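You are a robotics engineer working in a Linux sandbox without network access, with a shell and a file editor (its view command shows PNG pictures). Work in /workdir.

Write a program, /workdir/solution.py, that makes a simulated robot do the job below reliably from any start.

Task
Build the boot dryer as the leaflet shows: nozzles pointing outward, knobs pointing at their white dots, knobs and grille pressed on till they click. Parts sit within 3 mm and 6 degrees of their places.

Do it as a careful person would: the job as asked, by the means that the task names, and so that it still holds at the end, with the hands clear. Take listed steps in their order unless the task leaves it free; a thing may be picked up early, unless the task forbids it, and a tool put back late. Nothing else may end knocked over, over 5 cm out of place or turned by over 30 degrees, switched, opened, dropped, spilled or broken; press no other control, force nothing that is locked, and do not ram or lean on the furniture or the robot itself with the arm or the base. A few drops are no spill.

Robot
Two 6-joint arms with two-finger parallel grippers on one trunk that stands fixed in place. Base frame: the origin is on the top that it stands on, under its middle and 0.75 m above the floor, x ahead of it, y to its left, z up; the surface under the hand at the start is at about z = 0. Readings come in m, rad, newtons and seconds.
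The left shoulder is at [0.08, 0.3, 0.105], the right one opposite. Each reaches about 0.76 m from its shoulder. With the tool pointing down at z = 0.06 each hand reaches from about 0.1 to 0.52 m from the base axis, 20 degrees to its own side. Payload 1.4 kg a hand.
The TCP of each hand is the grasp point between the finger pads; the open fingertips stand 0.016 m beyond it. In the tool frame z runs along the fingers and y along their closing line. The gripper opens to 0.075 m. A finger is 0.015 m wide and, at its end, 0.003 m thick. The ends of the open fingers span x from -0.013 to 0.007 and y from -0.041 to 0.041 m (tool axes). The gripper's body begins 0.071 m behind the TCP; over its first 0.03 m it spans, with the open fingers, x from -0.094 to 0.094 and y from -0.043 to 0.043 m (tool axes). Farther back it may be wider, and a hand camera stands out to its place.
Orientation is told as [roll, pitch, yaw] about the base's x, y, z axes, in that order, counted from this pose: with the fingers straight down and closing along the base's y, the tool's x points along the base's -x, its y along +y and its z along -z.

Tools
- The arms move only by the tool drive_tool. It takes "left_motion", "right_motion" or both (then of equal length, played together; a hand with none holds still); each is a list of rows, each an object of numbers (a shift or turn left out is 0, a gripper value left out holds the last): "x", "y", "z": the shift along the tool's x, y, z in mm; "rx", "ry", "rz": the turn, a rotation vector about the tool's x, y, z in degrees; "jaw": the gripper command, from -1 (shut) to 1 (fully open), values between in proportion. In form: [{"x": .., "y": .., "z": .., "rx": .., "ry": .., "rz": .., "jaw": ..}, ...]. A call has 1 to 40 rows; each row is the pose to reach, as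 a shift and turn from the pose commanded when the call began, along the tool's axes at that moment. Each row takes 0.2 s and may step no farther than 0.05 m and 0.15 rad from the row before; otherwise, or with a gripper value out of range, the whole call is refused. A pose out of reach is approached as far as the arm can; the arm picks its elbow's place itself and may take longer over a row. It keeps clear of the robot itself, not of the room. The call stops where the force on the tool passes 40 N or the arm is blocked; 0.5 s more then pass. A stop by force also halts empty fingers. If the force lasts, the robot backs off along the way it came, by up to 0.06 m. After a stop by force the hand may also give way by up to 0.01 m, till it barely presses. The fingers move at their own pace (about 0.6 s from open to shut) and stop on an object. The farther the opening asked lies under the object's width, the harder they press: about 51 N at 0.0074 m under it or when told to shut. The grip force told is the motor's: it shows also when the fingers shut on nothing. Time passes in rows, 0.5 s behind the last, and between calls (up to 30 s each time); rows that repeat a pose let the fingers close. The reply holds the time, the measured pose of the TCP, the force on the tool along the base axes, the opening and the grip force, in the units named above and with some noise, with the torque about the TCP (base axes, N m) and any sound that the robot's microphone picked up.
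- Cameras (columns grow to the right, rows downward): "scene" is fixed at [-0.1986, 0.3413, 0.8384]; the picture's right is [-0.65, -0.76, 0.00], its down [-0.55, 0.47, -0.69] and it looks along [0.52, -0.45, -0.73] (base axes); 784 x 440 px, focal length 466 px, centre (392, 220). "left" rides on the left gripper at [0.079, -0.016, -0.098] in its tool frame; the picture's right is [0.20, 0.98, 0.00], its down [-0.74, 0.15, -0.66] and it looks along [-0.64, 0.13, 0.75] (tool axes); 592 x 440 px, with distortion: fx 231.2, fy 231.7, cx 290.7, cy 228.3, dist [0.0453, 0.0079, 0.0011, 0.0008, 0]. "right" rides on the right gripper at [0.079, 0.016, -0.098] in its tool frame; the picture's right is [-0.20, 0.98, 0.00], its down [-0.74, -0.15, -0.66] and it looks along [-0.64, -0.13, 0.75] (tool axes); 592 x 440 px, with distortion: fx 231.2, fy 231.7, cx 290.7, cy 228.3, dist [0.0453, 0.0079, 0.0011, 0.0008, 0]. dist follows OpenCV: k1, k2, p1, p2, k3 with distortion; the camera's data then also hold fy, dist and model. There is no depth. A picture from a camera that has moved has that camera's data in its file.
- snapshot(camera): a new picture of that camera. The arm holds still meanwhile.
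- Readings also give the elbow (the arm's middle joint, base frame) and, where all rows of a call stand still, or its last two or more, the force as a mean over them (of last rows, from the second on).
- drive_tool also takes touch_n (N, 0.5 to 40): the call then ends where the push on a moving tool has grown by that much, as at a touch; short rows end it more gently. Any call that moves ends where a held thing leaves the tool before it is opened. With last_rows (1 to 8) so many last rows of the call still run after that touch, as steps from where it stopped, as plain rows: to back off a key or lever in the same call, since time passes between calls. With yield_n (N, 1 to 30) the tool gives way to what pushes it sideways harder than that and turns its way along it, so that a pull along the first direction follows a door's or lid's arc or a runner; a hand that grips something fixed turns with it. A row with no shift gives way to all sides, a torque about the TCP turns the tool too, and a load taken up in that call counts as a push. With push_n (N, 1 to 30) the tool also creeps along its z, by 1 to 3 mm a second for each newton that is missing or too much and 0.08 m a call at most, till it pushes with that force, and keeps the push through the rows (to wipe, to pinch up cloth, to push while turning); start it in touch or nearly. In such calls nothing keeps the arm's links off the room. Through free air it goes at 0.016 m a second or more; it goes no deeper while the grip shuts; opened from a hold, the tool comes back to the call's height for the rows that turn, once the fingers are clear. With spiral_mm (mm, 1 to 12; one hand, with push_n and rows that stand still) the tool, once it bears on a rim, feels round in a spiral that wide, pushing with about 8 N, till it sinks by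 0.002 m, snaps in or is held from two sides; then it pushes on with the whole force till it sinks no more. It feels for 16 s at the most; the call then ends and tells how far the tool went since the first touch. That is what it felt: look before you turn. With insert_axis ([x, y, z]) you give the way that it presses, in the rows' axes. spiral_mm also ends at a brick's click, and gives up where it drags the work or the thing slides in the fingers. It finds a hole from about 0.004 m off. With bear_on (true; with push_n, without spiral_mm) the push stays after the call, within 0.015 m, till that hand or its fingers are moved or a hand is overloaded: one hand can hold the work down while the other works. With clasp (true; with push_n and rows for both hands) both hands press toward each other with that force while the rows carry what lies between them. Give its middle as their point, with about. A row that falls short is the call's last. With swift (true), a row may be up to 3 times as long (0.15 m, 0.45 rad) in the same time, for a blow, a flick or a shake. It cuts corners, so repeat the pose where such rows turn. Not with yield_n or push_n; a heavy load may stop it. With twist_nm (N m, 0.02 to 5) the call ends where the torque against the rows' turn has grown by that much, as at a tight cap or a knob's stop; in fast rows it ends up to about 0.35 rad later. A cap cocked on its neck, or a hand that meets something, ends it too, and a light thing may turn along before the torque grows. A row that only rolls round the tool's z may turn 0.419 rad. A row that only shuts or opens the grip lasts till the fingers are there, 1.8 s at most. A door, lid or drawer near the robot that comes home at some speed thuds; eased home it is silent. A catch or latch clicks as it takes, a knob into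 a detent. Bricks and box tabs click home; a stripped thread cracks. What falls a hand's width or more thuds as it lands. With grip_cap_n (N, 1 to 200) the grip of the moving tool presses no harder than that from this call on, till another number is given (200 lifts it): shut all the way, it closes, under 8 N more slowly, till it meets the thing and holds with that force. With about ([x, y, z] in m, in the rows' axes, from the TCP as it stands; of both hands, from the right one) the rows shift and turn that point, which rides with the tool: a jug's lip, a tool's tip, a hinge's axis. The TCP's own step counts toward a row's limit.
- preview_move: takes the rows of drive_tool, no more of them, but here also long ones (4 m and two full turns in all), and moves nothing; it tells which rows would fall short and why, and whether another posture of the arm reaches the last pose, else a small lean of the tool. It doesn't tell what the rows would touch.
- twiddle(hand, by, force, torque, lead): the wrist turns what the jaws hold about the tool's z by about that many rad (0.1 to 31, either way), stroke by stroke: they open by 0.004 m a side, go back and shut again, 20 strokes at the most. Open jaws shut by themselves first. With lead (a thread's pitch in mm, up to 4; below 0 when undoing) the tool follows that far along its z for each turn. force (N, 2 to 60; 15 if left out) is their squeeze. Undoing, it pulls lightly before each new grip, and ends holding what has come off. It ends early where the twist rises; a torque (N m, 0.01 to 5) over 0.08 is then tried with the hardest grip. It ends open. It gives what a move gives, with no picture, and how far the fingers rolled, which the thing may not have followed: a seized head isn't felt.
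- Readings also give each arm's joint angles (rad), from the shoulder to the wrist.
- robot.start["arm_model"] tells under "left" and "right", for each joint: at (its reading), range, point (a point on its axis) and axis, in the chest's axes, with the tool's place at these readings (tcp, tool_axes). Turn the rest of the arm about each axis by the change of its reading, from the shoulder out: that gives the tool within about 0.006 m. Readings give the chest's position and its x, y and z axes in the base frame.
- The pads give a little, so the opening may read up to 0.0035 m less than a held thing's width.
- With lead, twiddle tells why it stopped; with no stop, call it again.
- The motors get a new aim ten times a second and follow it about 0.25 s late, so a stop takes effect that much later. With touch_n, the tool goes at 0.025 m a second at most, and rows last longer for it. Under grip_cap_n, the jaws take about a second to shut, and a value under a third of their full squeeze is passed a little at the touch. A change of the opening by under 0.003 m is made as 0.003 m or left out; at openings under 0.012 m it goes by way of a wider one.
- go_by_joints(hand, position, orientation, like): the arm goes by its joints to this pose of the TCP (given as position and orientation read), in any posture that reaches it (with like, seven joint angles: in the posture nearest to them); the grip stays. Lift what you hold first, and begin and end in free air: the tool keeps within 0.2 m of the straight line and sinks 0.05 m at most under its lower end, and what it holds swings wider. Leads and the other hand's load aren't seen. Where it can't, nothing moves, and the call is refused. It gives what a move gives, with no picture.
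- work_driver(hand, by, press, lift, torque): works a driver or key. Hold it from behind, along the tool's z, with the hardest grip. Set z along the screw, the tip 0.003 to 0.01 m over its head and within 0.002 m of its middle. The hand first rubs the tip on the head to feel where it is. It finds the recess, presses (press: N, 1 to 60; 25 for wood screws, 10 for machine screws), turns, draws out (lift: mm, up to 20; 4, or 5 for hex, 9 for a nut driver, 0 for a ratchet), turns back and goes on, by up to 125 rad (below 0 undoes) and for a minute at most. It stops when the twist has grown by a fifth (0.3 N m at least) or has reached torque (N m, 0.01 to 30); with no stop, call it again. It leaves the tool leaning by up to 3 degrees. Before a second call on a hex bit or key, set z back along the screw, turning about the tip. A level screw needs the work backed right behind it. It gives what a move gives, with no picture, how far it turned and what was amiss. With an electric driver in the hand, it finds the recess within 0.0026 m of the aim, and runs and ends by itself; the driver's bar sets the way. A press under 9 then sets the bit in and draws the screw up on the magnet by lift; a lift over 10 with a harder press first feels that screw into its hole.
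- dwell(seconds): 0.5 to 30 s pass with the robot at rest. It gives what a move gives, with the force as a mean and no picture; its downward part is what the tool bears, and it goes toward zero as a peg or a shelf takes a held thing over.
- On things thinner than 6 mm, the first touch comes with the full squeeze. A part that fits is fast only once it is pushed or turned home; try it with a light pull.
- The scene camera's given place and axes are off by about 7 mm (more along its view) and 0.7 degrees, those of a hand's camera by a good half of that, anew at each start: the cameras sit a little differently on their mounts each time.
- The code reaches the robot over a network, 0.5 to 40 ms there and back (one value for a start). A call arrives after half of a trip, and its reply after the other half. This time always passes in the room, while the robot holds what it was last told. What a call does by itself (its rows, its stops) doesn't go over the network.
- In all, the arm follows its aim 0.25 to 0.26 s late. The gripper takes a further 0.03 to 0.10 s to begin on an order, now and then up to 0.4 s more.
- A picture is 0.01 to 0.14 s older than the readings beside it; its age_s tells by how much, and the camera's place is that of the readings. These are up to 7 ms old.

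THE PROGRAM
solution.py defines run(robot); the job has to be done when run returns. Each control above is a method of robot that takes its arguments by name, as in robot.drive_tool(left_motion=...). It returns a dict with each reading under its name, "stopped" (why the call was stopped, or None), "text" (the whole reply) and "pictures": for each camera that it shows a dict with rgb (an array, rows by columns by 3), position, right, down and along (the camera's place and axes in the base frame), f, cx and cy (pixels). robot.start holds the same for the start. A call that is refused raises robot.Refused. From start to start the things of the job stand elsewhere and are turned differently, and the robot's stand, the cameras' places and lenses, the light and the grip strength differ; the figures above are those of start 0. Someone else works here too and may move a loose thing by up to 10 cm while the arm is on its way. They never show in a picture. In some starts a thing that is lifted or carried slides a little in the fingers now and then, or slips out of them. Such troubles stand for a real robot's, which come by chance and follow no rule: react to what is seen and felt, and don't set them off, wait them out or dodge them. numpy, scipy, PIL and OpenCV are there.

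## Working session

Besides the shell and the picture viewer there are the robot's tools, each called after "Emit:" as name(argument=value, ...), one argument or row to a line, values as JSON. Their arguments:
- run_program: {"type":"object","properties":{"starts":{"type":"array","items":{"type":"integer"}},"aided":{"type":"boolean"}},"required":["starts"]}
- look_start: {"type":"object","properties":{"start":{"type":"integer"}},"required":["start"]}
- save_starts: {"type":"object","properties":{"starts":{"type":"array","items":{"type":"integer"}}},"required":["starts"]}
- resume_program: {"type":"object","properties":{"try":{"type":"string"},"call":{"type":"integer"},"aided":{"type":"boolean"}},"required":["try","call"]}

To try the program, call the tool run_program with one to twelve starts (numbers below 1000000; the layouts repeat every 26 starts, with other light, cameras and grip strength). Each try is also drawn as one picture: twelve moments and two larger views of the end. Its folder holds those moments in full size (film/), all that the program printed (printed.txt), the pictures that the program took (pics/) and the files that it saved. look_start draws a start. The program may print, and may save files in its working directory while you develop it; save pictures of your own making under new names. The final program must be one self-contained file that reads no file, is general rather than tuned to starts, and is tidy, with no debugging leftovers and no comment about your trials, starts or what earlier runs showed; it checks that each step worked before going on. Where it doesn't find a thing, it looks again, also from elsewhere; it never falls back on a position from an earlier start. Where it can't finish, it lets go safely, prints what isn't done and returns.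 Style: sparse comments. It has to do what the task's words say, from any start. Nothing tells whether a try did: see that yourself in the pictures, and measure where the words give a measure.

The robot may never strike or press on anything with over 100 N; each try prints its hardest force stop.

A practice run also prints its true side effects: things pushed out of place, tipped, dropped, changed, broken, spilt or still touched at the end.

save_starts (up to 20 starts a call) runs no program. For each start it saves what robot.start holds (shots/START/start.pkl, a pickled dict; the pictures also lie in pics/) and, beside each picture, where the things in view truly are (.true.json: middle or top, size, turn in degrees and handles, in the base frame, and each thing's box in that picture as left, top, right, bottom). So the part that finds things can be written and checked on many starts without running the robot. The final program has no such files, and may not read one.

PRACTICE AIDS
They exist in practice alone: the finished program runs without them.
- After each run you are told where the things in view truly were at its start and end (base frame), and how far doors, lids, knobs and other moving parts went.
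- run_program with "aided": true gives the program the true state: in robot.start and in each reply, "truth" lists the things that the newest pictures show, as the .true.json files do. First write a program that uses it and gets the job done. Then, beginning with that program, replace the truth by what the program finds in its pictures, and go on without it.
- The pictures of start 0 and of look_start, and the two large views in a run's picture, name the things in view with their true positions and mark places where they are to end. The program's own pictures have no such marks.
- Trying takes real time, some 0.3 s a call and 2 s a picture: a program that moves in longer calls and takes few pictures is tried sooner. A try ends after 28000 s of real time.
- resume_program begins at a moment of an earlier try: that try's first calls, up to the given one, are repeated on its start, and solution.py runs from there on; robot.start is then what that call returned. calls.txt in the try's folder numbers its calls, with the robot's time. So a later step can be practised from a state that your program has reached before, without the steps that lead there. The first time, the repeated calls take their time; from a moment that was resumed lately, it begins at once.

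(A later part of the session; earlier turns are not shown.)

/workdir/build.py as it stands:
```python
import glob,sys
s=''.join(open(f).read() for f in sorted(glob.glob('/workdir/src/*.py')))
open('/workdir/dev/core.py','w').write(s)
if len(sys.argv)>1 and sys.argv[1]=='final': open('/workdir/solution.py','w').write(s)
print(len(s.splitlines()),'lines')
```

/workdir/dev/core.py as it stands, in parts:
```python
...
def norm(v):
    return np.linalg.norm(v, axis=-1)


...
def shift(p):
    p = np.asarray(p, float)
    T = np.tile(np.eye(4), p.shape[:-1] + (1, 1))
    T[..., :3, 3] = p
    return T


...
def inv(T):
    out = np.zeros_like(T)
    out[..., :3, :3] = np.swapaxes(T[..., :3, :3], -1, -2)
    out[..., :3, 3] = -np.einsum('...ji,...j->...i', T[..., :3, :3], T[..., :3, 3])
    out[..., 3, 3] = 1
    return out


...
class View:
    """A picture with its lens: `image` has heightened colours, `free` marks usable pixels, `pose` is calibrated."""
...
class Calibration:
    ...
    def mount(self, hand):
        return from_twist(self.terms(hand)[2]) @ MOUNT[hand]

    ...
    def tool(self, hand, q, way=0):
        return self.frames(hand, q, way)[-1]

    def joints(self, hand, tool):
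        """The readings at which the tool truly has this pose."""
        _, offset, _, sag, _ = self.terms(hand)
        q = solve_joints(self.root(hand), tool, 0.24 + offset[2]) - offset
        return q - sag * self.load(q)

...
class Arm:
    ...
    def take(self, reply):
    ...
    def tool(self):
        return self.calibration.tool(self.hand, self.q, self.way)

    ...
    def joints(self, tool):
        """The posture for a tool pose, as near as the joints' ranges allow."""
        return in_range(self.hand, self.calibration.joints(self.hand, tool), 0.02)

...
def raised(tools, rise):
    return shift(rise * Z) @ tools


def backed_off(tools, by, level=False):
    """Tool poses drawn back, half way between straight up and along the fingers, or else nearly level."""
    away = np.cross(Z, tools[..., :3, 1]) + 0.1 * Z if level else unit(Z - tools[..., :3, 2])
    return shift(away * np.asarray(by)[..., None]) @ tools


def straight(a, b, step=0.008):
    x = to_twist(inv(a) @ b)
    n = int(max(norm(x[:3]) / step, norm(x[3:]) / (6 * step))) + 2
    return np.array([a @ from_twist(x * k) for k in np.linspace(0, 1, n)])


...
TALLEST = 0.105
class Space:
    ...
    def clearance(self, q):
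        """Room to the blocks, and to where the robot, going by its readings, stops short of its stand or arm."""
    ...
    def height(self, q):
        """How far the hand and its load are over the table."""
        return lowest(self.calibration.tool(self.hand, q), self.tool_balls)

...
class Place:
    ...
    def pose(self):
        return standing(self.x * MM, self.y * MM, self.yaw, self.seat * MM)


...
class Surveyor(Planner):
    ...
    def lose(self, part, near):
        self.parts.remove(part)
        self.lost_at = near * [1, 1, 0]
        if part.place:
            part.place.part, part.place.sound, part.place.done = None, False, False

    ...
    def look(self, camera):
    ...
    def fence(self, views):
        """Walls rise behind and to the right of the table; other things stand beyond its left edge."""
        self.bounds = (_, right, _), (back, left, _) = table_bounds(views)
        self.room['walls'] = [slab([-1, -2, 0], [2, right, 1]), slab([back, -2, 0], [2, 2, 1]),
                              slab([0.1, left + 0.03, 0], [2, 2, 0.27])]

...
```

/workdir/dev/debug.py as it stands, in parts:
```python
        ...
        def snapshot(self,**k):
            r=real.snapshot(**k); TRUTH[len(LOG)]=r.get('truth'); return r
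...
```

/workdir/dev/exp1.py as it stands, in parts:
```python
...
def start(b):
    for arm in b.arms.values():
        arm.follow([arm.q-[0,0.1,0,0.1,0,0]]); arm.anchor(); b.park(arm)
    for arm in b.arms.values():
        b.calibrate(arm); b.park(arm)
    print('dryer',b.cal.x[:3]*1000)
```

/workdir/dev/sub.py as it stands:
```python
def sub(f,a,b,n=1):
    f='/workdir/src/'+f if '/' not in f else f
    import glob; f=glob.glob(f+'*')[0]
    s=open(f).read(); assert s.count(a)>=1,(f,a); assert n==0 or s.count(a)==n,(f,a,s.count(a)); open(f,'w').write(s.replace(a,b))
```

```bash
cd /workdir; cat src/10_shapes.py; cat dev/t92.py dev/sub.py dev/load.py
```

```text
# ---------------------------------------------------------------- shapes

def slab(low, high, corner=0.0):
    """A block: its pose, its half sizes and the radius of its four upright corners."""
    return shift(np.add(low, high) / 2), np.subtract(high, low) / 2, corner


def post(a, b, radius):
    T = shift(np.add(a, b) / 2)
    T[:3, :3] = Rotation.align_vectors([np.subtract(b, a)], [Z])[0].as_matrix()
    return T, np.array([radius, radius, norm(np.subtract(b, a)) / 2]), radius


def distance(blocks, points, reach=0.08):
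    """Signed distance from each point to the nearest block, at most reach."""
    flat = points.reshape(-1, 3).T.astype(np.float32)
    out = np.full(flat.shape[1], reach)
    for T, half, corner in blocks if flat.size else ():
        size = np.abs(T[:3, :3]) @ half + reach
        near = np.flatnonzero((np.abs(flat - T[:3, 3:].astype(np.float32)) < size[:, None]).all(0))
        if len(near):
            x, y, z = np.abs(T[:3, :3].T @ (flat[:, near] - T[:3, 3:])) - (half - [corner, corner, 0])[:, None]
            side = np.hypot(x.clip(0), y.clip(0)) + np.maximum(x, y).clip(None, 0) - corner
            gap = np.hypot(side.clip(0), z.clip(0)) + np.maximum(side, z).clip(None, 0)
            out[near] = np.minimum(out[near], gap)
    return out.reshape(points.shape[:-1])


class Shape:
    """A thing's edges, its curved outlines, the convex solids that hide things and the blocks that bound it.

    Built in millimetres. A line's sign is +1 where its outer side is the brighter one, -1 where it is
    the darker one and 0 where either may be; it shows only from the side that `face` points to.
    A line with a fillet is a rounded right-angled corner.
    """

    def __init__(self):
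        self.lines, self.sweeps, self.solids, self.blocks = [], [], [], []
        self.colour = None

    def line(self, points, tangent, outward, sign=0, face=(0, 0, 0), fillet=0):
        tangent, outward, face = (np.broadcast_to(np.array(v, float), points.shape) for v in (tangent, outward, face))
        sign, fillet = np.full((2, len(points)), [[sign], [fillet * MM]])
        self.lines.append((points * MM, unit(tangent), unit(outward), sign, face, fillet))

    def segment(self, a, b, outward, n, sign=0, face=(0, 0, 0), fillet=0):
        self.line(between(a, b, n), np.subtract(b, a), outward, sign, face, fillet)

    def rim(self, r, z, up, n, fillet):
        """The rounded upper (up is +1) or lower (-1) end of an upright rod."""
        u = circle(n)
        self.line(u * r + z * Z, np.cross(Z, u), u + up * Z, fillet=fillet)

    def ring(self, r, z, n, sign=0, side=0, at=(0, 0)):
        """A circle on a top face (side 0), or only its near (+1) or far (-1) half."""
        u = circle(n)
        self.line(u * r + [*at, z], np.cross(Z, u), u, sign, side * u if side else Z)

    def sweep(self, centres, axes, radii, slopes):
        self.sweeps.append((centres * MM, axes, radii * MM, slopes))

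    def solid(self, corners):
        corners = np.asarray(corners, float) * MM
        self.solids.append((corners, np.unique(ConvexHull(corners).equations.round(7), axis=0)))

    def rod(self, r, z0, z1, n, at=(0, 0), r1=None):
        r1 = r1 or r
        self.sweep(between([*at, z0], [*at, z1], n), np.tile(Z, (n, 1)), between(r, r1, n),
                   np.full(n, (r1 - r) / (z1 - z0)))
        self.solid(np.r_[circle(16) * r + [*at, z0], circle(16) * r1 + [*at, z1]])
        self.blocks.append(post(np.array([*at, z0]) * MM, np.array([*at, z1]) * MM, r * MM))

    def can(self, r, height, top, foot, n, m, r1=None):
        """A rod from the ground up, with fillets at its top and its foot."""
        self.rod(r, 0, height, n, r1=r1)
        self.rim(r1 or r, height, 1, m, top)
        self.rim(r, 0, -1, m, foot)

    def box(self, hx, hy, z0, z1, top, foot, side, n):
        for k, (j, z, fillet) in itertools.product((1, -1), ((1, z1, top), (-1, z0, foot))):
            self.segment((2 - hx, k * hy, z), (hx - 2, k * hy, z), (0, k, j), n, fillet=fillet)
            self.segment((k * hx, 2 - hy, z), (k * hx, hy - 2, z), (k, 0, j), n // 3, fillet=fillet)
            self.segment((k * hx, j * hy, z0 + 2), (k * hx, j * hy, z1 - 2), (k, j, 0), n, fillet=side)
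        self.solid(list(itertools.product((hx, -hx), (hy, -hy), (z0, z1))))
        self.blocks.append(slab(np.array([-hx, -hy, z0]) * MM, np.array([hx, hy, z1]) * MM))

    def finish(self):
        self.lines = [np.concatenate(column) for column in zip(*self.lines)]
        self.sweeps = [np.concatenate(column) for column in zip(*self.sweeps)]
        self.corners = np.concatenate([corners for corners, _ in self.solids])
        self.middle = (self.corners.min(0) + self.corners.max(0)) / 2
        return self

    def blocks_at(self, pose):
        return [(pose @ T, half, corner) for T, half, corner in self.blocks]

    def probes(self, scale=1.0, grow=0.0):
        """Points all over the shape's blocks, shrunk or grown."""
        ring = np.r_[circle(8), [0 * Z]]
        return np.concatenate([apply(T, ((ring if corner else np.sign(ring)) + k * Z) * (half * scale + grow))
                               for T, half, corner in self.blocks
                               for k in np.linspace(-1, 1, 2 + int(half[2] / 0.015))])

    def edges(self, eye):
        """Edge points as seen from eye, their normals across the line of sight, signs and visibility."""
        points, tangent, outward, sign, face, fillet = self.lines
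        ray = unit(points - eye)
        normal = np.cross(ray, tangent)
        shown = ((face * ray).sum(1) <= 0) & (norm(normal) > 0.12)
        normal = unit(normal) * np.where((normal * outward).sum(1) < 0, -1, 1)[:, None]
        points = points + fillet[:, None] * (normal - np.sqrt(2) * outward)
        shown &= (fillet == 0) | ((normal * outward).sum(1) > np.sqrt(0.5))
        if self.sweeps:
            centres, axes, radii, slopes = self.sweeps
            along = ((eye - centres) * axes).sum(1)
            across = eye - centres - along[:, None] * axes
            c = ((radii + slopes * along) / np.maximum(norm(across), 1e-6)).clip(-1, 1)[:, None]
            for k in (1, -1):
                u = c * unit(across) + k * np.sqrt(1 - c * c) * np.cross(axes, unit(across))
                points = np.r_[points, centres + radii[:, None] * u]
                normal = np.r_[normal, unit(u - slopes[:, None] * axes)]
                shown = np.r_[shown, np.abs(c[:, 0]) < 0.97]
                sign = np.r_[sign, 0 * radii]
        return points, normal, sign, shown

    def hides(self, eye, points, grow=-0.7 * MM):
        hidden = np.zeros(len(points), bool)
        for _, planes in self.solids:
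            rate = (points - eye) @ planes[:, :3].T
            t = -(planes[:, :3] @ eye + planes[:, 3] - grow) / np.where(np.abs(rate) < 1e-12, 1e-12, rate)
            hidden |= np.where(rate < 0, t, 0).max(1) < np.where(rate < 0, 1, t).min(1).clip(None, 1)
        return hidden


DECK, SPIGOT_TOP = 49.8, 84
SPIGOTS = [(68.2, 85.2), (68.2, -85.2), (-68, 85.2), (-68, -85.2)]
WELL_X, SLOT_X, HEAT_X, TIMER_X = 30.1, 97, -37.7, -91.9


def dryer_shape():
    s = Shape()
    hx, hy, corner = 120, 135, 22.3
    for z, inset, side in ((DECK - 0.4, 0.4, -1), (DECK - 1.05, 0.2, 1), (4.1, 0, 1)):
        for k, u in enumerate(np.split(circle(24), 4)):
            centre = [(hx - corner) * (1, -1, -1, 1)[k], (hy - corner) * (1, 1, -1, -1)[k], z]
            s.line(u * (corner - inset) + centre, np.cross(Z, u), u, 0, side * u)
        for k in (1, -1):
            x, y = k * (hx - inset), k * (hy - inset)
            s.segment((x, corner - hy, z), (x, hy - corner, z), k * X, 30, 0, side * k * X)
            s.segment((corner - hx, y, z), (hx - corner, y, z), k * Y, 26, 0, side * k * Y)
    rim = circle(16) * corner + np.sign(circle(16)) * [hx - corner, hy - corner, 0]
    s.solid(np.r_[rim + 4.1 * Z, rim + (DECK - 0.4) * Z])
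    s.blocks.append(slab(np.array([-hx, -hy, 0]) * MM, np.array([hx, hy, DECK]) * MM, corner * MM))
    s.blocks.append(post(WELL_X * MM * X, np.array([WELL_X, 0, 56]) * MM, 27 * MM))
    spigot, vent, bar = 15.3, 11.65, 1.2
    for x, y in SPIGOTS:
        s.rod(spigot, DECK, SPIGOT_TOP - 1.5, 8, (x, y))
        s.ring(spigot, DECK, 24, side=1, at=(x, y))
        s.ring(vent, SPIGOT_TOP, 24, 1, at=(x, y))
        for a, b in itertools.product((X, -X), (Y, -Y)):
            for out, along in ((a, b), (b, a)):
                start = np.array([x, y, SPIGOT_TOP]) + bar * out
                s.segment(start + 3 * along, start + 10 * along, out, 2, -1, Z)
    well, wall, lip = 24.25, 26.9, 55.85
    s.ring(well, lip, 48, 1, at=(WELL_X, 0))
    s.ring(wall, DECK, 40, side=1, at=(WELL_X, 0))
    for k in (1, -1):
        x, y = SLOT_X + k * 7.45, k * 20.8
        s.segment((x, -18, DECK), (x, 18, DECK), k * X, 10, 1, Z)
        s.segment((SLOT_X - 5, y, DECK), (SLOT_X + 5, y, DECK), k * Y, 4, 1, Z)
    dot, shaft = 3.04, 2.6
    for x in (HEAT_X, TIMER_X):
        s.ring(dot, DECK, 16, -1, at=(x, 23))
        s.ring(shaft, 57, 8, -1, at=(x, 0))
    return s.finish()


def tube_shape(height, r, step):
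    s = Shape()
    shoulder, spigot, vent = height - 19.85, 15.45, 11.55
    s.can(r, shoulder, 1.1, 0.1, int(height // 6), 40)
    s.ring(step, shoulder, 40, side=1)
    s.rod(spigot, shoulder, height - 1.5, 5)
    s.rim(spigot, height, 1, 32, 3.7)
    s.ring(vent, height, 24, 1)
    return s.finish()


def cup_shape():
    s = Shape()
    wall, inner, hub, hole = 12.9, 27.7, 20.16, 15.8
    s.can(30, wall, 0.1, 1.4, 4, 56)
    s.ring(inner, wall, 48, 1)
    s.ring(hub, 14, 40, -1)
    s.ring(hole, 14, 40, 1)
    s.solid(np.r_[circle(16) * hub, circle(16) * hub + 14 * Z])
    return s.finish()


def grille_shape():
    s = Shape()
    height, slit = 21.6, 2.54
    s.can(29.87, height, 2.5, 0.4, 6, 56)
    for r in 24.15 - 5.51 * np.arange(3):
        s.ring(r, height, 24, 1)
        s.ring(r - slit, height, 24, -1)
    return s.finish()


def filter_shape():
    s = Shape()
    s.can(23.9, 12.4, 0.5, 2.8, 3, 48)
    s.ring(20.8, 12.2, 40, 1)
    s.box(16, 3, 12.2, 28, 1, 0.1, 1, 6)
    return s.finish()


def cedar_shape():
    s = Shape()
    s.box(20, 6.85, 0, 45, 2.7, 1, 0.1, 15)
    return s.finish()


def knob_shape(r, r1, end):
    """A tapered knob with a pointer line that runs out to end."""
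    s = Shape()
    start, half, level = 1.6, 1.75, 18.2
    s.can(r, 18.5, 2.6, 0.2, 6, 32, r1)
    for k in (1, -1):
        s.segment((start + 1, k * half, level), (end - 1, k * half, level), k * Y, 8, -1, Z)
    s.segment((start, -0.5, level), (start, 0.5, level), -X, 1, -1, Z)
    return s.finish()


def nozzle_shape(spine, mouth):
    """A collar and a spout that follows a cubic Bezier curve; spine holds x and z of its last three points."""
    s = Shape()
    collar = 32
    s.rod(18.72, 0, collar, 8)
    s.rim(18.72, 0, -1, 40, 0.3)
    curve = BPoly(np.c_[np.insert([(0, collar), *spine], 1, 0, 1), [18.45, 17.2, 20.05, 11.27]][:, None], [0, 1])

    def stations(t):
        value, speed = curve(t), curve(t, 1)
        return value[:, :3], unit(speed[:, :3]), value[:, 3], speed[:, 3] / norm(speed[:, :3])

    s.sweep(*stations(between(0, 1, 18)))
    centres, axes, radii, _ = stations(np.linspace(0, 1, 5))
    spokes = [circle(24) @ [np.cross(Y, axis), Y, axis] for axis in axes]
    rings = [centre + r * u for centre, r, u in zip(centres, radii, spokes)]
    for k in range(4):
        s.solid(np.r_[rings[k], rings[k + 1]])
        s.blocks.append(post(centres[k] * MM, centres[k + 1] * MM, radii[k:k + 2].mean() * MM))
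    out, tangent = spokes[-1], np.cross(axes[-1], spokes[-1])
    s.line(rings[-1], tangent, out + axes[-1], fillet=0.1)
    if mouth:
        s.line(centres[-1] + mouth * out, tangent, out, 1, axes[-1])
    return s.finish()


def leaflet_shape():
    s = Shape()
    half, length, tip = 206, 295, 28 * DEG
    top = length * np.array([np.sin(tip), 0, np.cos(tip)])
    s.segment(-half * Y, half * Y, -top, 40)
    s.segment(top - half * Y, top + half * Y, top, 20)
    for k in (1, -1):
        s.segment(k * half * Y, top + k * half * Y, k * Y, 25)
    s.solid([a + k * half * Y for a in (0 * top, top, top * [1, 0, 0]) for k in (1, -1)])
    T, size, corner = slab(np.array([0, -half, 0]) * MM, np.array([20, half, length]) * MM)
    s.blocks.append((turn(1, tip) @ T, size, corner))
    return s.finish()


def finger_shape(side):
    """One finger in the tool frame with the jaws shut; side is the sign of its y."""
    s = Shape()
    tip = [(6, 0, 16), (2, 0, 16), (6, 3, 16), (2, 3, 16)]
    knee = [(6, 0, 3), (-10, 0, 6), (6, 5, 3), (-10, 5, 6)]
    root = [(10, 3, -60), (-68, 3, -48), (10, 24, -58), (-68, 24, -48)]
    plate = [(10, 3, -70), (-68, 3, -70), (10, 24, -70), (-68, 24, -70)]
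    for lower, upper in ((tip, knee), (knee, root), (root, plate)):
        s.solid(np.array(lower + upper) * [1, side, 1])
    s.segment((6, 0, 0), (6, 0, 1), X, 1)
    return s.finish()


def cover(*spans):
    """A box on the robot that only matters for what it hides."""
    s = Shape()
    s.solid(list(itertools.product(*spans)))
    return s


DRYER = dryer_shape()
LEAFLET = leaflet_shape()
FINGERS = {side: finger_shape(side) for side in (1, -1)}
PALM = cover((13, -94), (55, -55), (-69, -110))
UPPER_ARM = cover((32, -32), (36, -36), (-30, 150))
FOOT_PLATE = cover((28, -28), (95, -95), (-65, -45))
from load import *
import os
rows=[]
for r in runs('02[89]*')+runs('03*')+runs('040*'):
    if not os.path.exists(f'/workdir/runs/{r}/v/26.png'): continue
    d=load(r); vs=[d['views'][i] for i in range(27)]
    k=[i for i,v in enumerate(vs) if v.camera=='scene'][0]
    f=lambda b:(b[:,:2].ravel()*1000).round()
    rows.append((startof(r)%26,r,f(d['bounds']),f(table_bounds(vs[k:k+1])),f(table_bounds(vs[:k+1])),f(table_bounds(vs))))
for x in sorted(rows,key=lambda x:x[:2]): print(*x)
def sub(f,a,b,n=1):
    f='/workdir/src/'+f if '/' not in f else f
    import glob; f=glob.glob(f+'*')[0]
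    s=open(f).read(); assert s.count(a)>=1,(f,a); assert n==0 or s.count(a)==n,(f,a,s.count(a)); open(f,'w').write(s.replace(a,b))
import sys; sys.path.insert(0,'/workdir/dev')
from core import *
import pickle,glob,json
np.set_printoptions(precision=1,suppress=True,linewidth=170)
def mm(T): return (to_twist(T)/np.repeat([MM,DEG],3)).round(1)
KINDS={k.name:k for k in (CEDAR,FILTER,GRILLE,HEAT_KNOB,TIMER_KNOB,CUP,TUBE,EXTENSION,BOOT,SHOE)}
def mk(e,final=True):
    if 'rgb' not in e:
        im=cv2.imread(e['file'],-1); e=dict(e,rgb=im[...,:3].copy(),free=np.packbits(im[...,3]>0))
    R=e['read']; v=View(e['camera'],dict(rgb=e['rgb'],f=e['focal'][0],fy=e['focal'][1],cx=e['centre'][0]+.5,cy=e['centre'][1]+.5,dist=e['dist'],position=R[:3,3],right=R[:3,0],down=R[:3,1],along=R[:3,2]))
    v.pose=e['final' if final else 'pose']; v.free=np.unpackbits(e['free']).reshape(v.free.shape); v.q=e['q']; v.way=e['way']; v.gap=e['gap']; v.mount=e['mount']; v.used=e['used']; v.notes=e.get('notes',[])
    return v
class Lazy:
    def __init__(s,run,meta,final): s.run,s.meta,s.final=run,meta,final
    def __len__(s): return len(s.meta)
    def __getitem__(s,i):
        v=mk(dict(s.meta[i],file=f'/workdir/runs/{s.run}/v/{i}.png'),s.final); v.n=i; return v
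def load(run,final=True):
    d=pickle.load(open(f'/workdir/runs/{run}/log.pkl','rb')); d['meta']=d['views']; d['views']=Lazy(run,d['meta'],final)
    d['dryer']=standing(*d['x'][:3]); return d
def crop(v,shape,T,size=330,label='',draw=True,gamma=0.7,pad=1.25):
    uv=v.pixels(apply(T,shape.corners)); c=(uv.min(0)+uv.max(0))/2; w=max((uv.max(0)-uv.min(0)).max()*pad,40); s=size/w
    if v.camera!='scene': s=-s
    M=np.array([[s,0,size/2-s*c[0]],[0,s,size/2-s*c[1]]])
    im=cv2.warpAffine((255*(v.rgb[...,::-1]/255.)**gamma).astype('u1'),M,(size,size),flags=cv2.INTER_CUBIC)
    if draw:
        e=Edges(v,shape,T,2)
        for p,o,wt in zip(e.uv,e.offset,e.weight):
            q=M@np.r_[p,1]; cv2.circle(im,(int(q[0]*4),int(q[1]*4)),5,(0,255,0) if abs(o)<0.8 and wt>0.3 else (0,0,255),-1,cv2.LINE_AA,2)
    cv2.putText(im,label,(3,14),0,0.45,(0,255,255),1); return im
def sheet(ims,cols,out='/workdir/v/a.png'):
    ims=list(ims)
    while len(ims)%cols: ims.append(ims[0]*0)
    cv2.imwrite(out,np.vstack([np.hstack(ims[i:i+cols]) for i in range(0,len(ims),cols)]))
PAL=np.array([(120,170,200),(0,0,0),(255,255,255),(255,0,0),(0,200,0),(0,140,255),(40,60,130),(0,0,255),(255,0,255),(128,128,128)],'u1')
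def up(v,im): return im[::-1,::-1].copy() if v.camera!='scene' else cv2.resize(im,(592,440))
NAMES={'boot nozzle':BOOT,'shoe nozzle':SHOE,'long air tube':TUBE,'short extension tube':EXTENSION,'drip cup':CUP,'cedar scent block':CEDAR,'dryer air filter':FILTER,'dryer intake grille':GRILLE}
def truth(start):
    out=[]; D=None
    for f in glob.glob(f'/workdir/shots/{start%26}/pics/*true.json'):
        for t in json.load(open(f))['things']:
            x,y=t['centre'][:2]
            if t['name']=='boot dryer base': D=standing(x,y,(t['yaw']+90)*DEG)
            elif t['name'] in NAMES:
                k=NAMES[t['name']]; T=standing(x,y,t['yaw']*DEG)@shift([{SHOE:-0.0105,BOOT:-0.014}.get(k,0),0,0])
                if not any(norm(T[:2,3]-o[1][:2,3])<0.01 for o in out): out.append((k,T))
    return D,out
def runs(pat): return sorted(r.split('/')[-2] for r in glob.glob(f'/workdir/runs/{pat}/log.pkl'))
def startof(r): return int(r.split('start')[1])
def calib(d):
    c=Calibration(); c.x=d['x']; c.cov=d['cov']; return c
def offline(r,cls=None):
    d=load(r); st=pickle.load(open(f'/workdir/shots/{startof(r)%26}/start.pkl','rb'))
    s=(cls or Surveyor)(SimpleNamespace(start=st)); s.calibration.x=d['x']; s.calibration.cov=d['cov']; s.leaflet=d['leaflet']; s.bounds=d['bounds']; s.room=d['room']; s.room.pop('unknown',0)
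    s.views=[v for v in d['views'] if v.used]
    for a in s.arms.values(): a.q=PARKED.copy()
    return s,d
def restore(r,parts=None):
    s,d=offline(r,Builder); s.parts=[]
    for name,P,placed in parts or d['parts']:
        part=Part(KINDS[name],P); s.parts.append(part)
        if placed:
            pl=min((p for st in s.steps for p in st if p.kind is part.kind),key=lambda p:norm((s.calibration.dryer@p.pose()-P)[:3,3])); part.place=pl; pl.part=part; pl.done=True
    return s,d
def todo(s): return next(filter(None,([p for p in st if not p.done] for st in s.steps)),None)
def tell(s,m): return m and f"{m.part.kind.name} {m.hand} {'reseat' if m.part.place else 'place' if m.place else 'relay'} to {(m.target[:2,3]*1000).round()} tilt {np.sign(-m.grip[2,0])*(180-lean(m.grip)/DEG):.0f} hold {m.part.kind.holds.index(m.hold)} score {m.score*1000:.0f} keep {s.keep_off*1000:.0f}"
```

```bash
cd /workdir/dev; python3 - <<'EOF'
from sub import sub
sub('80',"""        self.fence([View('scene', self.robot.start['pictures']['scene'])])
""","""        first = View('scene', self.robot.start['pictures']['scene'])
        self.fence([first])
""")
sub('80',"""            self.views.append(scene)
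        for view in self.views:""","""            self.views.append(scene)
            first.pose = scene.pose
            self.fence([first, scene])
        for view in self.views:""")
sub('80',"""    def look(self, camera):
        view = View(camera, self.robot.snapshot(camera=camera)['pictures'][camera])
        if camera in self.arms:
            arm, T = self.arms[camera], inv(self.calibration.mount(camera))
""","""    def look(self, camera):
        arm = self.arms.get(camera)
        if arm and trail(arm.q):
            arm.take(self.robot.dwell(seconds=2.5))
        view = View(camera, self.robot.snapshot(camera=camera)['pictures'][camera])
        if arm:
            T = inv(self.calibration.mount(camera))
""")
sub('00',"""def in_range(hand, q, margin):""",'''def trail(q):
    """How far the hand may lag behind its readings after a move, as it does when the elbow is nearly straight."""
    return 0.08 * (0.8 - q[..., 2]).clip(0)


def in_range(hand, q, margin):''')
sub('50',"""        tools, rooms, heights = self.calibration.tool(self.hand, ends), self.clearance(ends), self.height(ends)
        lifted = self.calibration.joints(self.hand, shift(np.arange(1, 7)[:, None, None] * 0.025 * Z) @ tools)
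        lifted, rng = in_range(self.hand, lifted, 0.05), np.random.default_rng(0)
""","""        tools, steps = self.calibration.tool(self.hand, ends), np.arange(1, 7)[:, None] * 0.025
        rooms, heights = self.clearance(ends) - trail(ends), self.height(ends) - trail(ends)
        lifted = self.calibration.joints(self.hand, np.r_[raised(tools, steps[:, None]), backed_off(tools, steps)])
        lifted, rng = in_range(self.hand, lifted, 0.05), np.random.default_rng(0)
""")
sub('50',"""            high = self.height(q) > np.minimum(TALLEST, (heights - 0.01 + 0.6 * norm(away[..., :2])).min(1))
""","""            high = self.height(q) - trail(q) > np.minimum(TALLEST, (heights - 0.01 + 0.6 * norm(away[..., :2])).min(1))
""")
sub('50',"""            return high & inside & (self.clearance(q) > np.minimum(margin, (rooms - 0.002 + 0.1 * norm(away)).min(1)))
""","""            needed = np.minimum(margin, (rooms - 0.002 + 0.1 * norm(away)).min(1))
            return high & inside & (self.clearance(q) - trail(q) > needed)
""")
sub('90',"""        for part in [part for part in self.parts if part.kind is place.kind and not part.place]:
            self.lose(part, part.pose[:3, 3])
""","""        for part in [part for part in self.parts if part.kind is place.kind and not part.place]:
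            self.mirages.append(part)
            self.lose(part, part.pose[:3, 3])
""")
EOF
cd ..; python3 build.py; awk 'length>120' dev/core.py; cat dev/t63.py; cat dev/debug.py; nproc
```

```text
2454 lines
from load import *
from t14 import simulate
import os
Arm.reaches=lambda self,tool,gap: True
Ls=sorted(int(f[:-4]) for f in os.listdir('layouts'))
for L in (Ls[int(sys.argv[1][1]):: 2] if sys.argv[1][0]=='h' else map(int,sys.argv[1:])):
    r,parts=pickle.load(open(f'layouts/{L}.pkl','rb')); s,d=restore(r,parts); simulate(s,str(L))
import sys; sys.path.insert(0,'/workdir/dev')
import core, pickle, time, traceback, re, os
from core import *
np.set_printoptions(precision=1,suppress=True,linewidth=170)
INITIAL=[]; STATES=[]; LOG=[]; MOVES=[]; T0=time.time(); OUT=[]; S=[]; EVENTS=[]
def mm(T): return (to_twist(T)/np.repeat([MM,DEG],3)).round(1)
def now(): return max(a.reply['t'] for a in S[0].arms.values()) if S else 0
def say(*a):
    OUT.append(' '.join(str(x) for x in a))
    with open('debug.txt','a') as f: f.write(OUT[-1]+'\n')
def event(x): EVENTS.append(f'{now():.0f}:{x}'); say('!!',EVENTS[-1])
def hook(cls,name,after=None,before=None):
    raw=cls.__dict__[name] if isinstance(cls,type) else None
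    f=getattr(cls,name)
    def g(*a,**k):
        if before: before(*a,**k)
        r=f(*a,**k)
        if after: after(r,*a,**k)
        return r
    setattr(cls,name,staticmethod(g) if isinstance(raw,staticmethod) else g)
LAST={'fits':[]}
hook(core,'fit',lambda r,shape,*a,**k: LAST['fits'].append(r))
hook(Surveyor,'__init__',lambda r,s,*a: S.append(s))
def _look(v,s,camera):
    v.n=len(LOG); v.notes=[]; os.makedirs('v',exist_ok=True); cv2.imwrite(f'v/{v.n}.png',np.dstack([v.rgb,v.free*255]),[cv2.IMWRITE_PNG_COMPRESSION,1])
    LOG.append(dict(camera=camera,focal=v.focal,centre=v.centre,dist=v.dist,read=v.read,pose=v.pose,q=v.q,way=v.way,gap=s.arms[camera].gap if camera in s.arms else 0,mount=s.calibration.mount(camera) if camera in s.arms else None,notes=v.notes,t=now(),used=False))
hook(Surveyor,'look',_look)
def best(): return max(LAST['fits'],key=lambda f:f.score)
def _sight0(s,v,*a,**k): LAST['fits']=[]; LAST['T']=inv(v.pose)@s.calibration.dryer
def _sight(r,s,v,*a,**k):
    if not LAST['fits']: return
    f=best(); say('    sight',v.n,v.camera,r,mm(inv(LAST['T'])@f.pose),round(f.share,2),f.count); v.notes.append(('dryer',f.pose,'sight',f.share))
hook(Surveyor,'sight',_sight,_sight0)
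def _m0(s,v,part,*a,**k): LAST['fits']=[]; LAST['P']=part.pose
def _m(r,s,v,part,*a,**k):
    f=best(); who=sys._getframe(2).f_code.co_name
    say('    measure',v.n,who,part.kind.name,'NONE' if r is None else mm(inv(LAST['P'])@r),round(f.share,2),f.count); v.notes.append((part.kind.name,f.pose if r is None else inv(v.pose)@r,who,f.share))
    if r is None and who!='review': event(f'unseen {part.kind.name} in {who} #{v.n}')
hook(Surveyor,'measure',_m,_m0)
def _h0(s,v,m,*a,**k): LAST['fits']=[]; LAST['H']=m.held
def _h(r,s,v,m,*a,**k):
    f=best(); r=f.share>0.3; d=mm(inv(LAST['H'])@m.held); say('    held',v.n,r,d,round(f.share,2),f.count); v.notes.append((m.part.kind.name,inv(LOG[v.n]['mount'])@m.held,'held',f.share))
    if not r or norm(d[:3])>3 or norm(d[3:5])>4: event(f'held {m.part.kind.name} #{v.n} {r} {d}')
hook(Builder,'measure_held',_h,_h0)
def _drive(r,arm,poses,gap=None,**o):
    p=arm.reply; MOVES.append(dict(hand=arm.hand,t=p['t'],q=arm.q.copy(),aim=poses[-1],way=arm.way.copy(),F=p[arm.hand+'_wrist_force'],M=p[arm.hand+'_ft_torque'],n=len(poses),gap=arm.gap,o=o,adrift=arm.adrift,stopped=p['stopped'],who=sys._getframe(3).f_code.co_name,tool=arm.tool))
    if p['stopped']: event('STOP '+p['stopped'].split(':',1)[-1][:40])
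    elif r: event('GUARD '+sys._getframe(5).f_code.co_name)
    extra=[l[:200] for l in p['text'].split('\n') if 'out of reach' in l or not re.match(r'(t|left|right|chest|stops so)[^:]*:',l)]
    if extra and extra!=LAST.get('extra'): say('      text',extra)
    LAST['extra']=extra
hook(Arm,'drive',_drive)
hook(Arm,'settle',lambda r,arm,tool,point,*a,**k: say('      nudge' if a[0]==0 else '      settle',r,arm.miss(tool,point)*1000,mm(inv(tool)@arm.tool)[3:]))
def _p0(arm,point,force): LAST['pt']=apply(arm.tool,point[None])[0]
hook(Arm,'press',lambda r,arm,point,force: say('      press',force,(apply(arm.tool,point[None])[0]-LAST['pt'])*1000,'z',round(apply(arm.tool,point[None])[0,2]*1000,1),'F',MOVES[-2]['F'],arm.clicked),_p0)
def _carry0(s,m):
    say(f"{now():.0f}s CARRY {m.part.kind.name} {m.hand} {'reseat' if m.part.place else 'place' if m.place else 'relay'} from {(m.part.pose[:2,3]*1000).round()} to {(m.target[:2,3]*1000).round()} yaw {heading(m.target)/DEG:.0f} tilt {np.sign(-m.grip[2,0])*(180-lean(m.grip)/DEG):.0f} w {m.hold.width*1000:.0f} score {m.score*1000:.0f} keep {s.keep_off*1000:.0f} wall {time.time()-T0:.0f}")
hook(Builder,'carry',None,_carry0)
hook(Builder,'approach',lambda r,s,arm,m: None if r else event('replan '+m.part.kind.name))
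hook(Builder,'grasp',lambda r,s,arm,m: say('    grasp gap',round((arm.gap-m.hold.width)*1000,1),'force',arm.reply[arm.hand+'_finger_force']))
def _enter(r,s,arm,m,seated):
    say('    enter',r,'miss',arm.miss(seated,m.held[:3,3])*1000)
    if not r: event('jam '+m.part.kind.name[:4])
hook(Builder,'enter',_enter)
hook(Surveyor,'search',lambda r,s: INITIAL or INITIAL.extend((p.kind.name,p.pose,False) for p in s.parts))
def _home(r,s,arm,m,seated):
    say('    home',r,'miss',arm.miss(seated,m.held[:3,3])*1000)
    if not r: event('nothome '+m.part.kind.name[:4])
hook(Builder,'push_home',_home)
def off(s,place):
    d=mm(inv(s.calibration.dryer@place.pose())@place.part.pose); d[5]=wrap((heading(place.part.pose)-heading(s.calibration.dryer)-place.yaw)/DEG,360/place.kind.turns) if place.kind.turns<36 else 0
    return d
def _insp(r,s,place,*a):
    say('    inspect',place.kind.name,off(s,place),'sound',place.sound)
    if not place.sound: event(f'off {place.kind.name[:4]} z{off(s,place)[2]:.0f} a{off(s,place)[5]:.0f}')
hook(Builder,'inspect',_insp)
hook(Calibration,'loosen',lambda *a: event('loosen'))
hook(Surveyor,'lose',lambda r,s,part,near: event('lose '+part.kind.name+' in '+sys._getframe(2).f_code.co_name))
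hook(Surveyor,'detect',lambda r,s,*a,**k: say(f'{now():.0f}s detect: missing',[k.name for k in s.missing()],'doubtful',len(r),'views',[v.n for v in s.views],[(p.kind.name,(p.pose[:3,3]*1000).round().tolist(),round(lean(p.pose)/DEG)) for p in s.parts[LAST['n']:]]),lambda s,*a,**k: (LAST.update(n=len(s.parts)),STATES.append(dict(views=[v.n for v in s.views],parts=[(p.kind.name,p.pose,p.place is not None) for p in s.parts],a=a))))
_init=Failed.__init__
def _failed(self,*a): _init(self,*a); event('F '+str(a[0])[-28:]+'@'+sys._getframe(2).f_code.co_name)
Failed.__init__=_failed
import json
CFG=json.load(open('/workdir/dev/config.json')); START=re.findall(r'start(\d+)',os.getcwd()); DROPS=list(CFG.get(START[-1] if START else '',[]))
_plain=Arm.drive; RNG=np.random.default_rng(int(START[-1]) if START else 0)
def _dropping(arm,poses,gap=None,**o):
    f=sys._getframe(3)
    if DROPS and f.f_code.co_name=='go' and f.f_locals.get('part') and f.f_locals['part'].kind.name[:3] in DROPS and len(poses)>8:
        DROPS.remove(f.f_locals['part'].kind.name[:3]); k=int(RNG.integers(2,min(len(poses)-3,36))); rows=arm.rows(poses[:k+3])
        for r in rows[arm.hand+'_motion'][k:]: r['jaw']=float(min(1,2*(arm.gap+0.012)/OPEN-1))
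        arm.take(arm.robot.drive_tool(**rows)); arm.aim=poses[k+2]; event(f"DROP {f.f_locals['part'].kind.name} at {(arm.tool[:3,3]*1000).round()} #{len(LOG)}"); _plain(arm,[arm.aim]*4,0); return True
    return _plain(arm,poses,gap,**o)
Arm.drive=_dropping
_advance=Builder.advance
def _skipping(s,places):
    try: return _advance(s,places)
    except Stuck as e:
        if not CFG: raise
        p=places[0]; event(f'SKIP {p.kind.name}'); gone=[p]
        for st in s.steps:
            for q in st:
                if q.below in gone: gone.append(q)
        for q in gone: q.done=True
        s.steps[-2:]=[[q for q in st if q not in gone or q.kind not in s.missing()] for st in s.steps[-2:]]
        if p.kind in s.missing():
            for st in s.steps:
                if p in st: st.remove(p)
Builder.advance=_skipping
TRUTH={}
def save(s):
    vs=[dict(e,final=s.calibration.camera(SimpleNamespace(**e))[0]) for e in LOG]
    pickle.dump(dict(views=vs,x=s.calibration.x,cov=s.calibration.cov,leaflet=s.leaflet,bounds=getattr(s,'bounds',None),room=s.room,moves=MOVES,states=STATES,truth=TRUTH,initial=INITIAL,parts=[(p.kind.name,p.pose,p.place is not None) for p in s.parts]),open('log.pkl','wb'))
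_inspect=Builder.inspect
Builder.inspect=lambda s,place,*a: _inspect(s,place,*a) if place.part else None
def main(robot):
    if not START and CFG: DROPS.extend(list(CFG.values())[int(abs(robot.start['left_position'][0]*1e4+robot.start['right_position'][1]*1e4))%len(CFG)])
    say(os.getcwd(),DROPS)
    class Spy:
        def __getattr__(self,n): return getattr(real,n)
        def snapshot(self,**k):
            r=real.snapshot(**k); TRUTH[len(LOG)]=r.get('truth'); return r
    real=robot; robot=Spy()
    try: core.run(robot)
    except Exception: say(traceback.format_exc()); print(traceback.format_exc()[-500:])
    s=S[0]; print(len(LOG),'pics',round(time.time()-T0),'s;',len(EVENTS),'events:','|'.join(e for e in EVENTS if ':held' not in e and (not CFG or 'SKIP' in e))[:260])
    print('yaws',[round(float(off(s,p)[5]),1) for st in s.steps for p in st if p.part and p.kind.turns==1])
    save(S[0])
2
```

```bash
cd /workdir/dev; cat t14.py; ls layouts; (time python3 t63.py 24 2 25 > /tmp/a.txt 2>&1 &  python3 t63.py 0 11 15 > /tmp/b.txt 2>&1; wait); cut -c1-200 /tmp/a.txt /tmp/b.txt | tail -40
```

```text
from load import *
import time
def routes(s,m):
    arm=s.arms[m.hand]; tool=m.part.pose@m.grip; held=inv(m.grip); out=''
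    end=(s.calibration.dryer@m.target if m.place else m.target)@m.grip
    legs=[('a',s.space(m.hand,OPEN),PARKED,arm.joints(overlook(tool,s.leaves_level(m,tool))))]
    if not m.part.place: legs.append(('b',s.space(m.hand,m.hold.width,m.part,held),arm.joints(raised(tool,0.04)),arm.joints(raised(end,(m.place.entry-m.place.seat+16)*MM if m.place else 0.04))))
    for name,sp,a,b in legs:
        t=time.time()
        try: r=sp.route(a,b)
        except Failed: out+=f'<{name} FAIL>'; continue
        L=norm(np.diff(s.calibration.tool(m.hand,densify(np.r_[[a],r],0.05))[:,:3,3],axis=0)).sum()
        if time.time()-t>6 or L>1.3: out+=f'<{name} {time.time()-t:.0f}s {L:.1f}m>'
    return out
def simulate(s,name):
    out=name+':'; t=time.time()
    for step in s.steps:
        for _ in range(12):
            places=[p for p in step if not p.done]
            if not places: break
            m=s.choose(places)
            if not m:
                out+=' NONE:'+places[0].kind.name+str([(p.pose[:2,3]*1000).round() for p in s.parts if p.kind is places[0].kind and not p.place]); p=places[0].part or [p for p in s.parts if p.kind is places[0].kind and not p.place][0]; m=Move(0,p,'x',None,np.eye(4),places[0].pose(),places[0])
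            else: out+=f" {m.part.kind.name[:2]}{m.hand[0].upper()}{'@' if m.part.place else '' if m.place else '>'}{round(np.sign(-m.grip[2,0])*(180-lean(m.grip)/DEG))}{'~'*m.hold.rough}{'!'*round((KEEP_OFF-s.keep_off)/0.006)}"+(f'({(m.score-.06)*1000:.0f})' if m.place and m.score<0.068 else '')
            if m.hold is not None: out+=routes(s,m)
            if m.place:
                m.part.place=m.place; m.place.part=m.part; m.part.pose=s.calibration.dryer@m.target
                off=wrap(heading(m.target)-m.place.yaw,2*np.pi/m.place.kind.turns)/DEG; m.place.done=abs(off)<1
                if not m.place.done: out+=f'[{off:.0f}]'
            else: m.part.pose=m.target
    print(out,f'{time.time()-t:.0f}s',flush=True)
if __name__=='__main__':
  for r in runs(sys.argv[1])[int(sys.argv[2])::2]:
    s,d=offline(r,Builder); D,tr=truth(startof(r)); G=d['dryer']@inv(D)
    try: s.parts=[Part(KINDS[k],P) for k,P in pickle.load(open(f'/tmp/parts_{r}.pkl','rb'))]
    except IOError:
        s.detect()
        for k,P in tr:
            if min([norm((G@P)[:2,3]-p.pose[:2,3]) for p in s.parts if p.kind is k]+[1])>0.012 and k in s.missing(): s.parts.append(Part(k,G@P))
        pickle.dump([(p.kind.name,p.pose) for p in s.parts],open(f'/tmp/parts_{r}.pkl','wb'))
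    simulate(s,r)
0.pkl
1.pkl
10.pkl
11.pkl
12.pkl
13.pkl
14.pkl
15.pkl
16.pkl
17.pkl
18.pkl
19.pkl
2.pkl
20.pkl
21.pkl
22.pkl
23.pkl
24.pkl
25.pkl
3.pkl
4.pkl
5.pkl
6.pkl
8.pkl
9.pkl
24: ceR12 fiL18 grR0 heR36 tiR6 drR0 drL0 drL-6 drR0 aiR12 aiL12 aiR12 aiL18 exL30 exR30 boR30[80] boL@60[20] boL@66 boR>12 boR42 shR36 shR30(6) 45s
2: ceL30 fiL>0 fiL0 grL12 heR12 tiR12 drL0 drL0 drR0 drR-6 aiR12 aiL12 aiL12 aiR12 exR24 exL24 boL>-36 boL42[-60] boR@54 boR>12 boL42 shL>12 shL30 shR24 88s
25: ceR>-30 ceR24 fiL12 grR12 heR12 tiR12 drR0 drL0 drL0 drR-12 aiR12 aiL12 aiR12 aiL36 exL24 exR36 boR30[80] boL@60[10] boL@60 boL>0 boR42 shR>18 shR36 shL18 67s
0: fiR-6 ceR-12 grR6 heR18 tiR12 drR0 drR0 drL24 drR30(6) aiR12 aiR24 aiL36 aiR30 exR24 exL48 boR42[30] boR@66 boR>48~ boR42[-10] boR@60 shR24[-50] shR@12[-10] shR@78 shL42 48s
11: ceR>-20~ ceR12 fiL12 grL12 heR12 tiR6 drR0 drL0 drR0 drL-12 aiL12 aiR12 aiL18 aiR18 exR24 exL>-18 exL24 boL>-24 boL48[20] boL@66 boR>6 boR42 shR24 shR24 76s
15: ceR6 fiL24 grL-12 heR18 tiR0 drR0 drL0 drR0 drL6 aiR12 aiL12 aiR18 aiL48 exR24 exL>-18 exL18 boL42(4) boR>-24 boR42 shL24 shR18 54s
real	3m39.288s
user	3m35.846s
sys	0m0.669s
```

```bash
cd /workdir; cat dev/config.json; cp -r src /tmp/src_backup_ctx13a
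```

```text
{}
```

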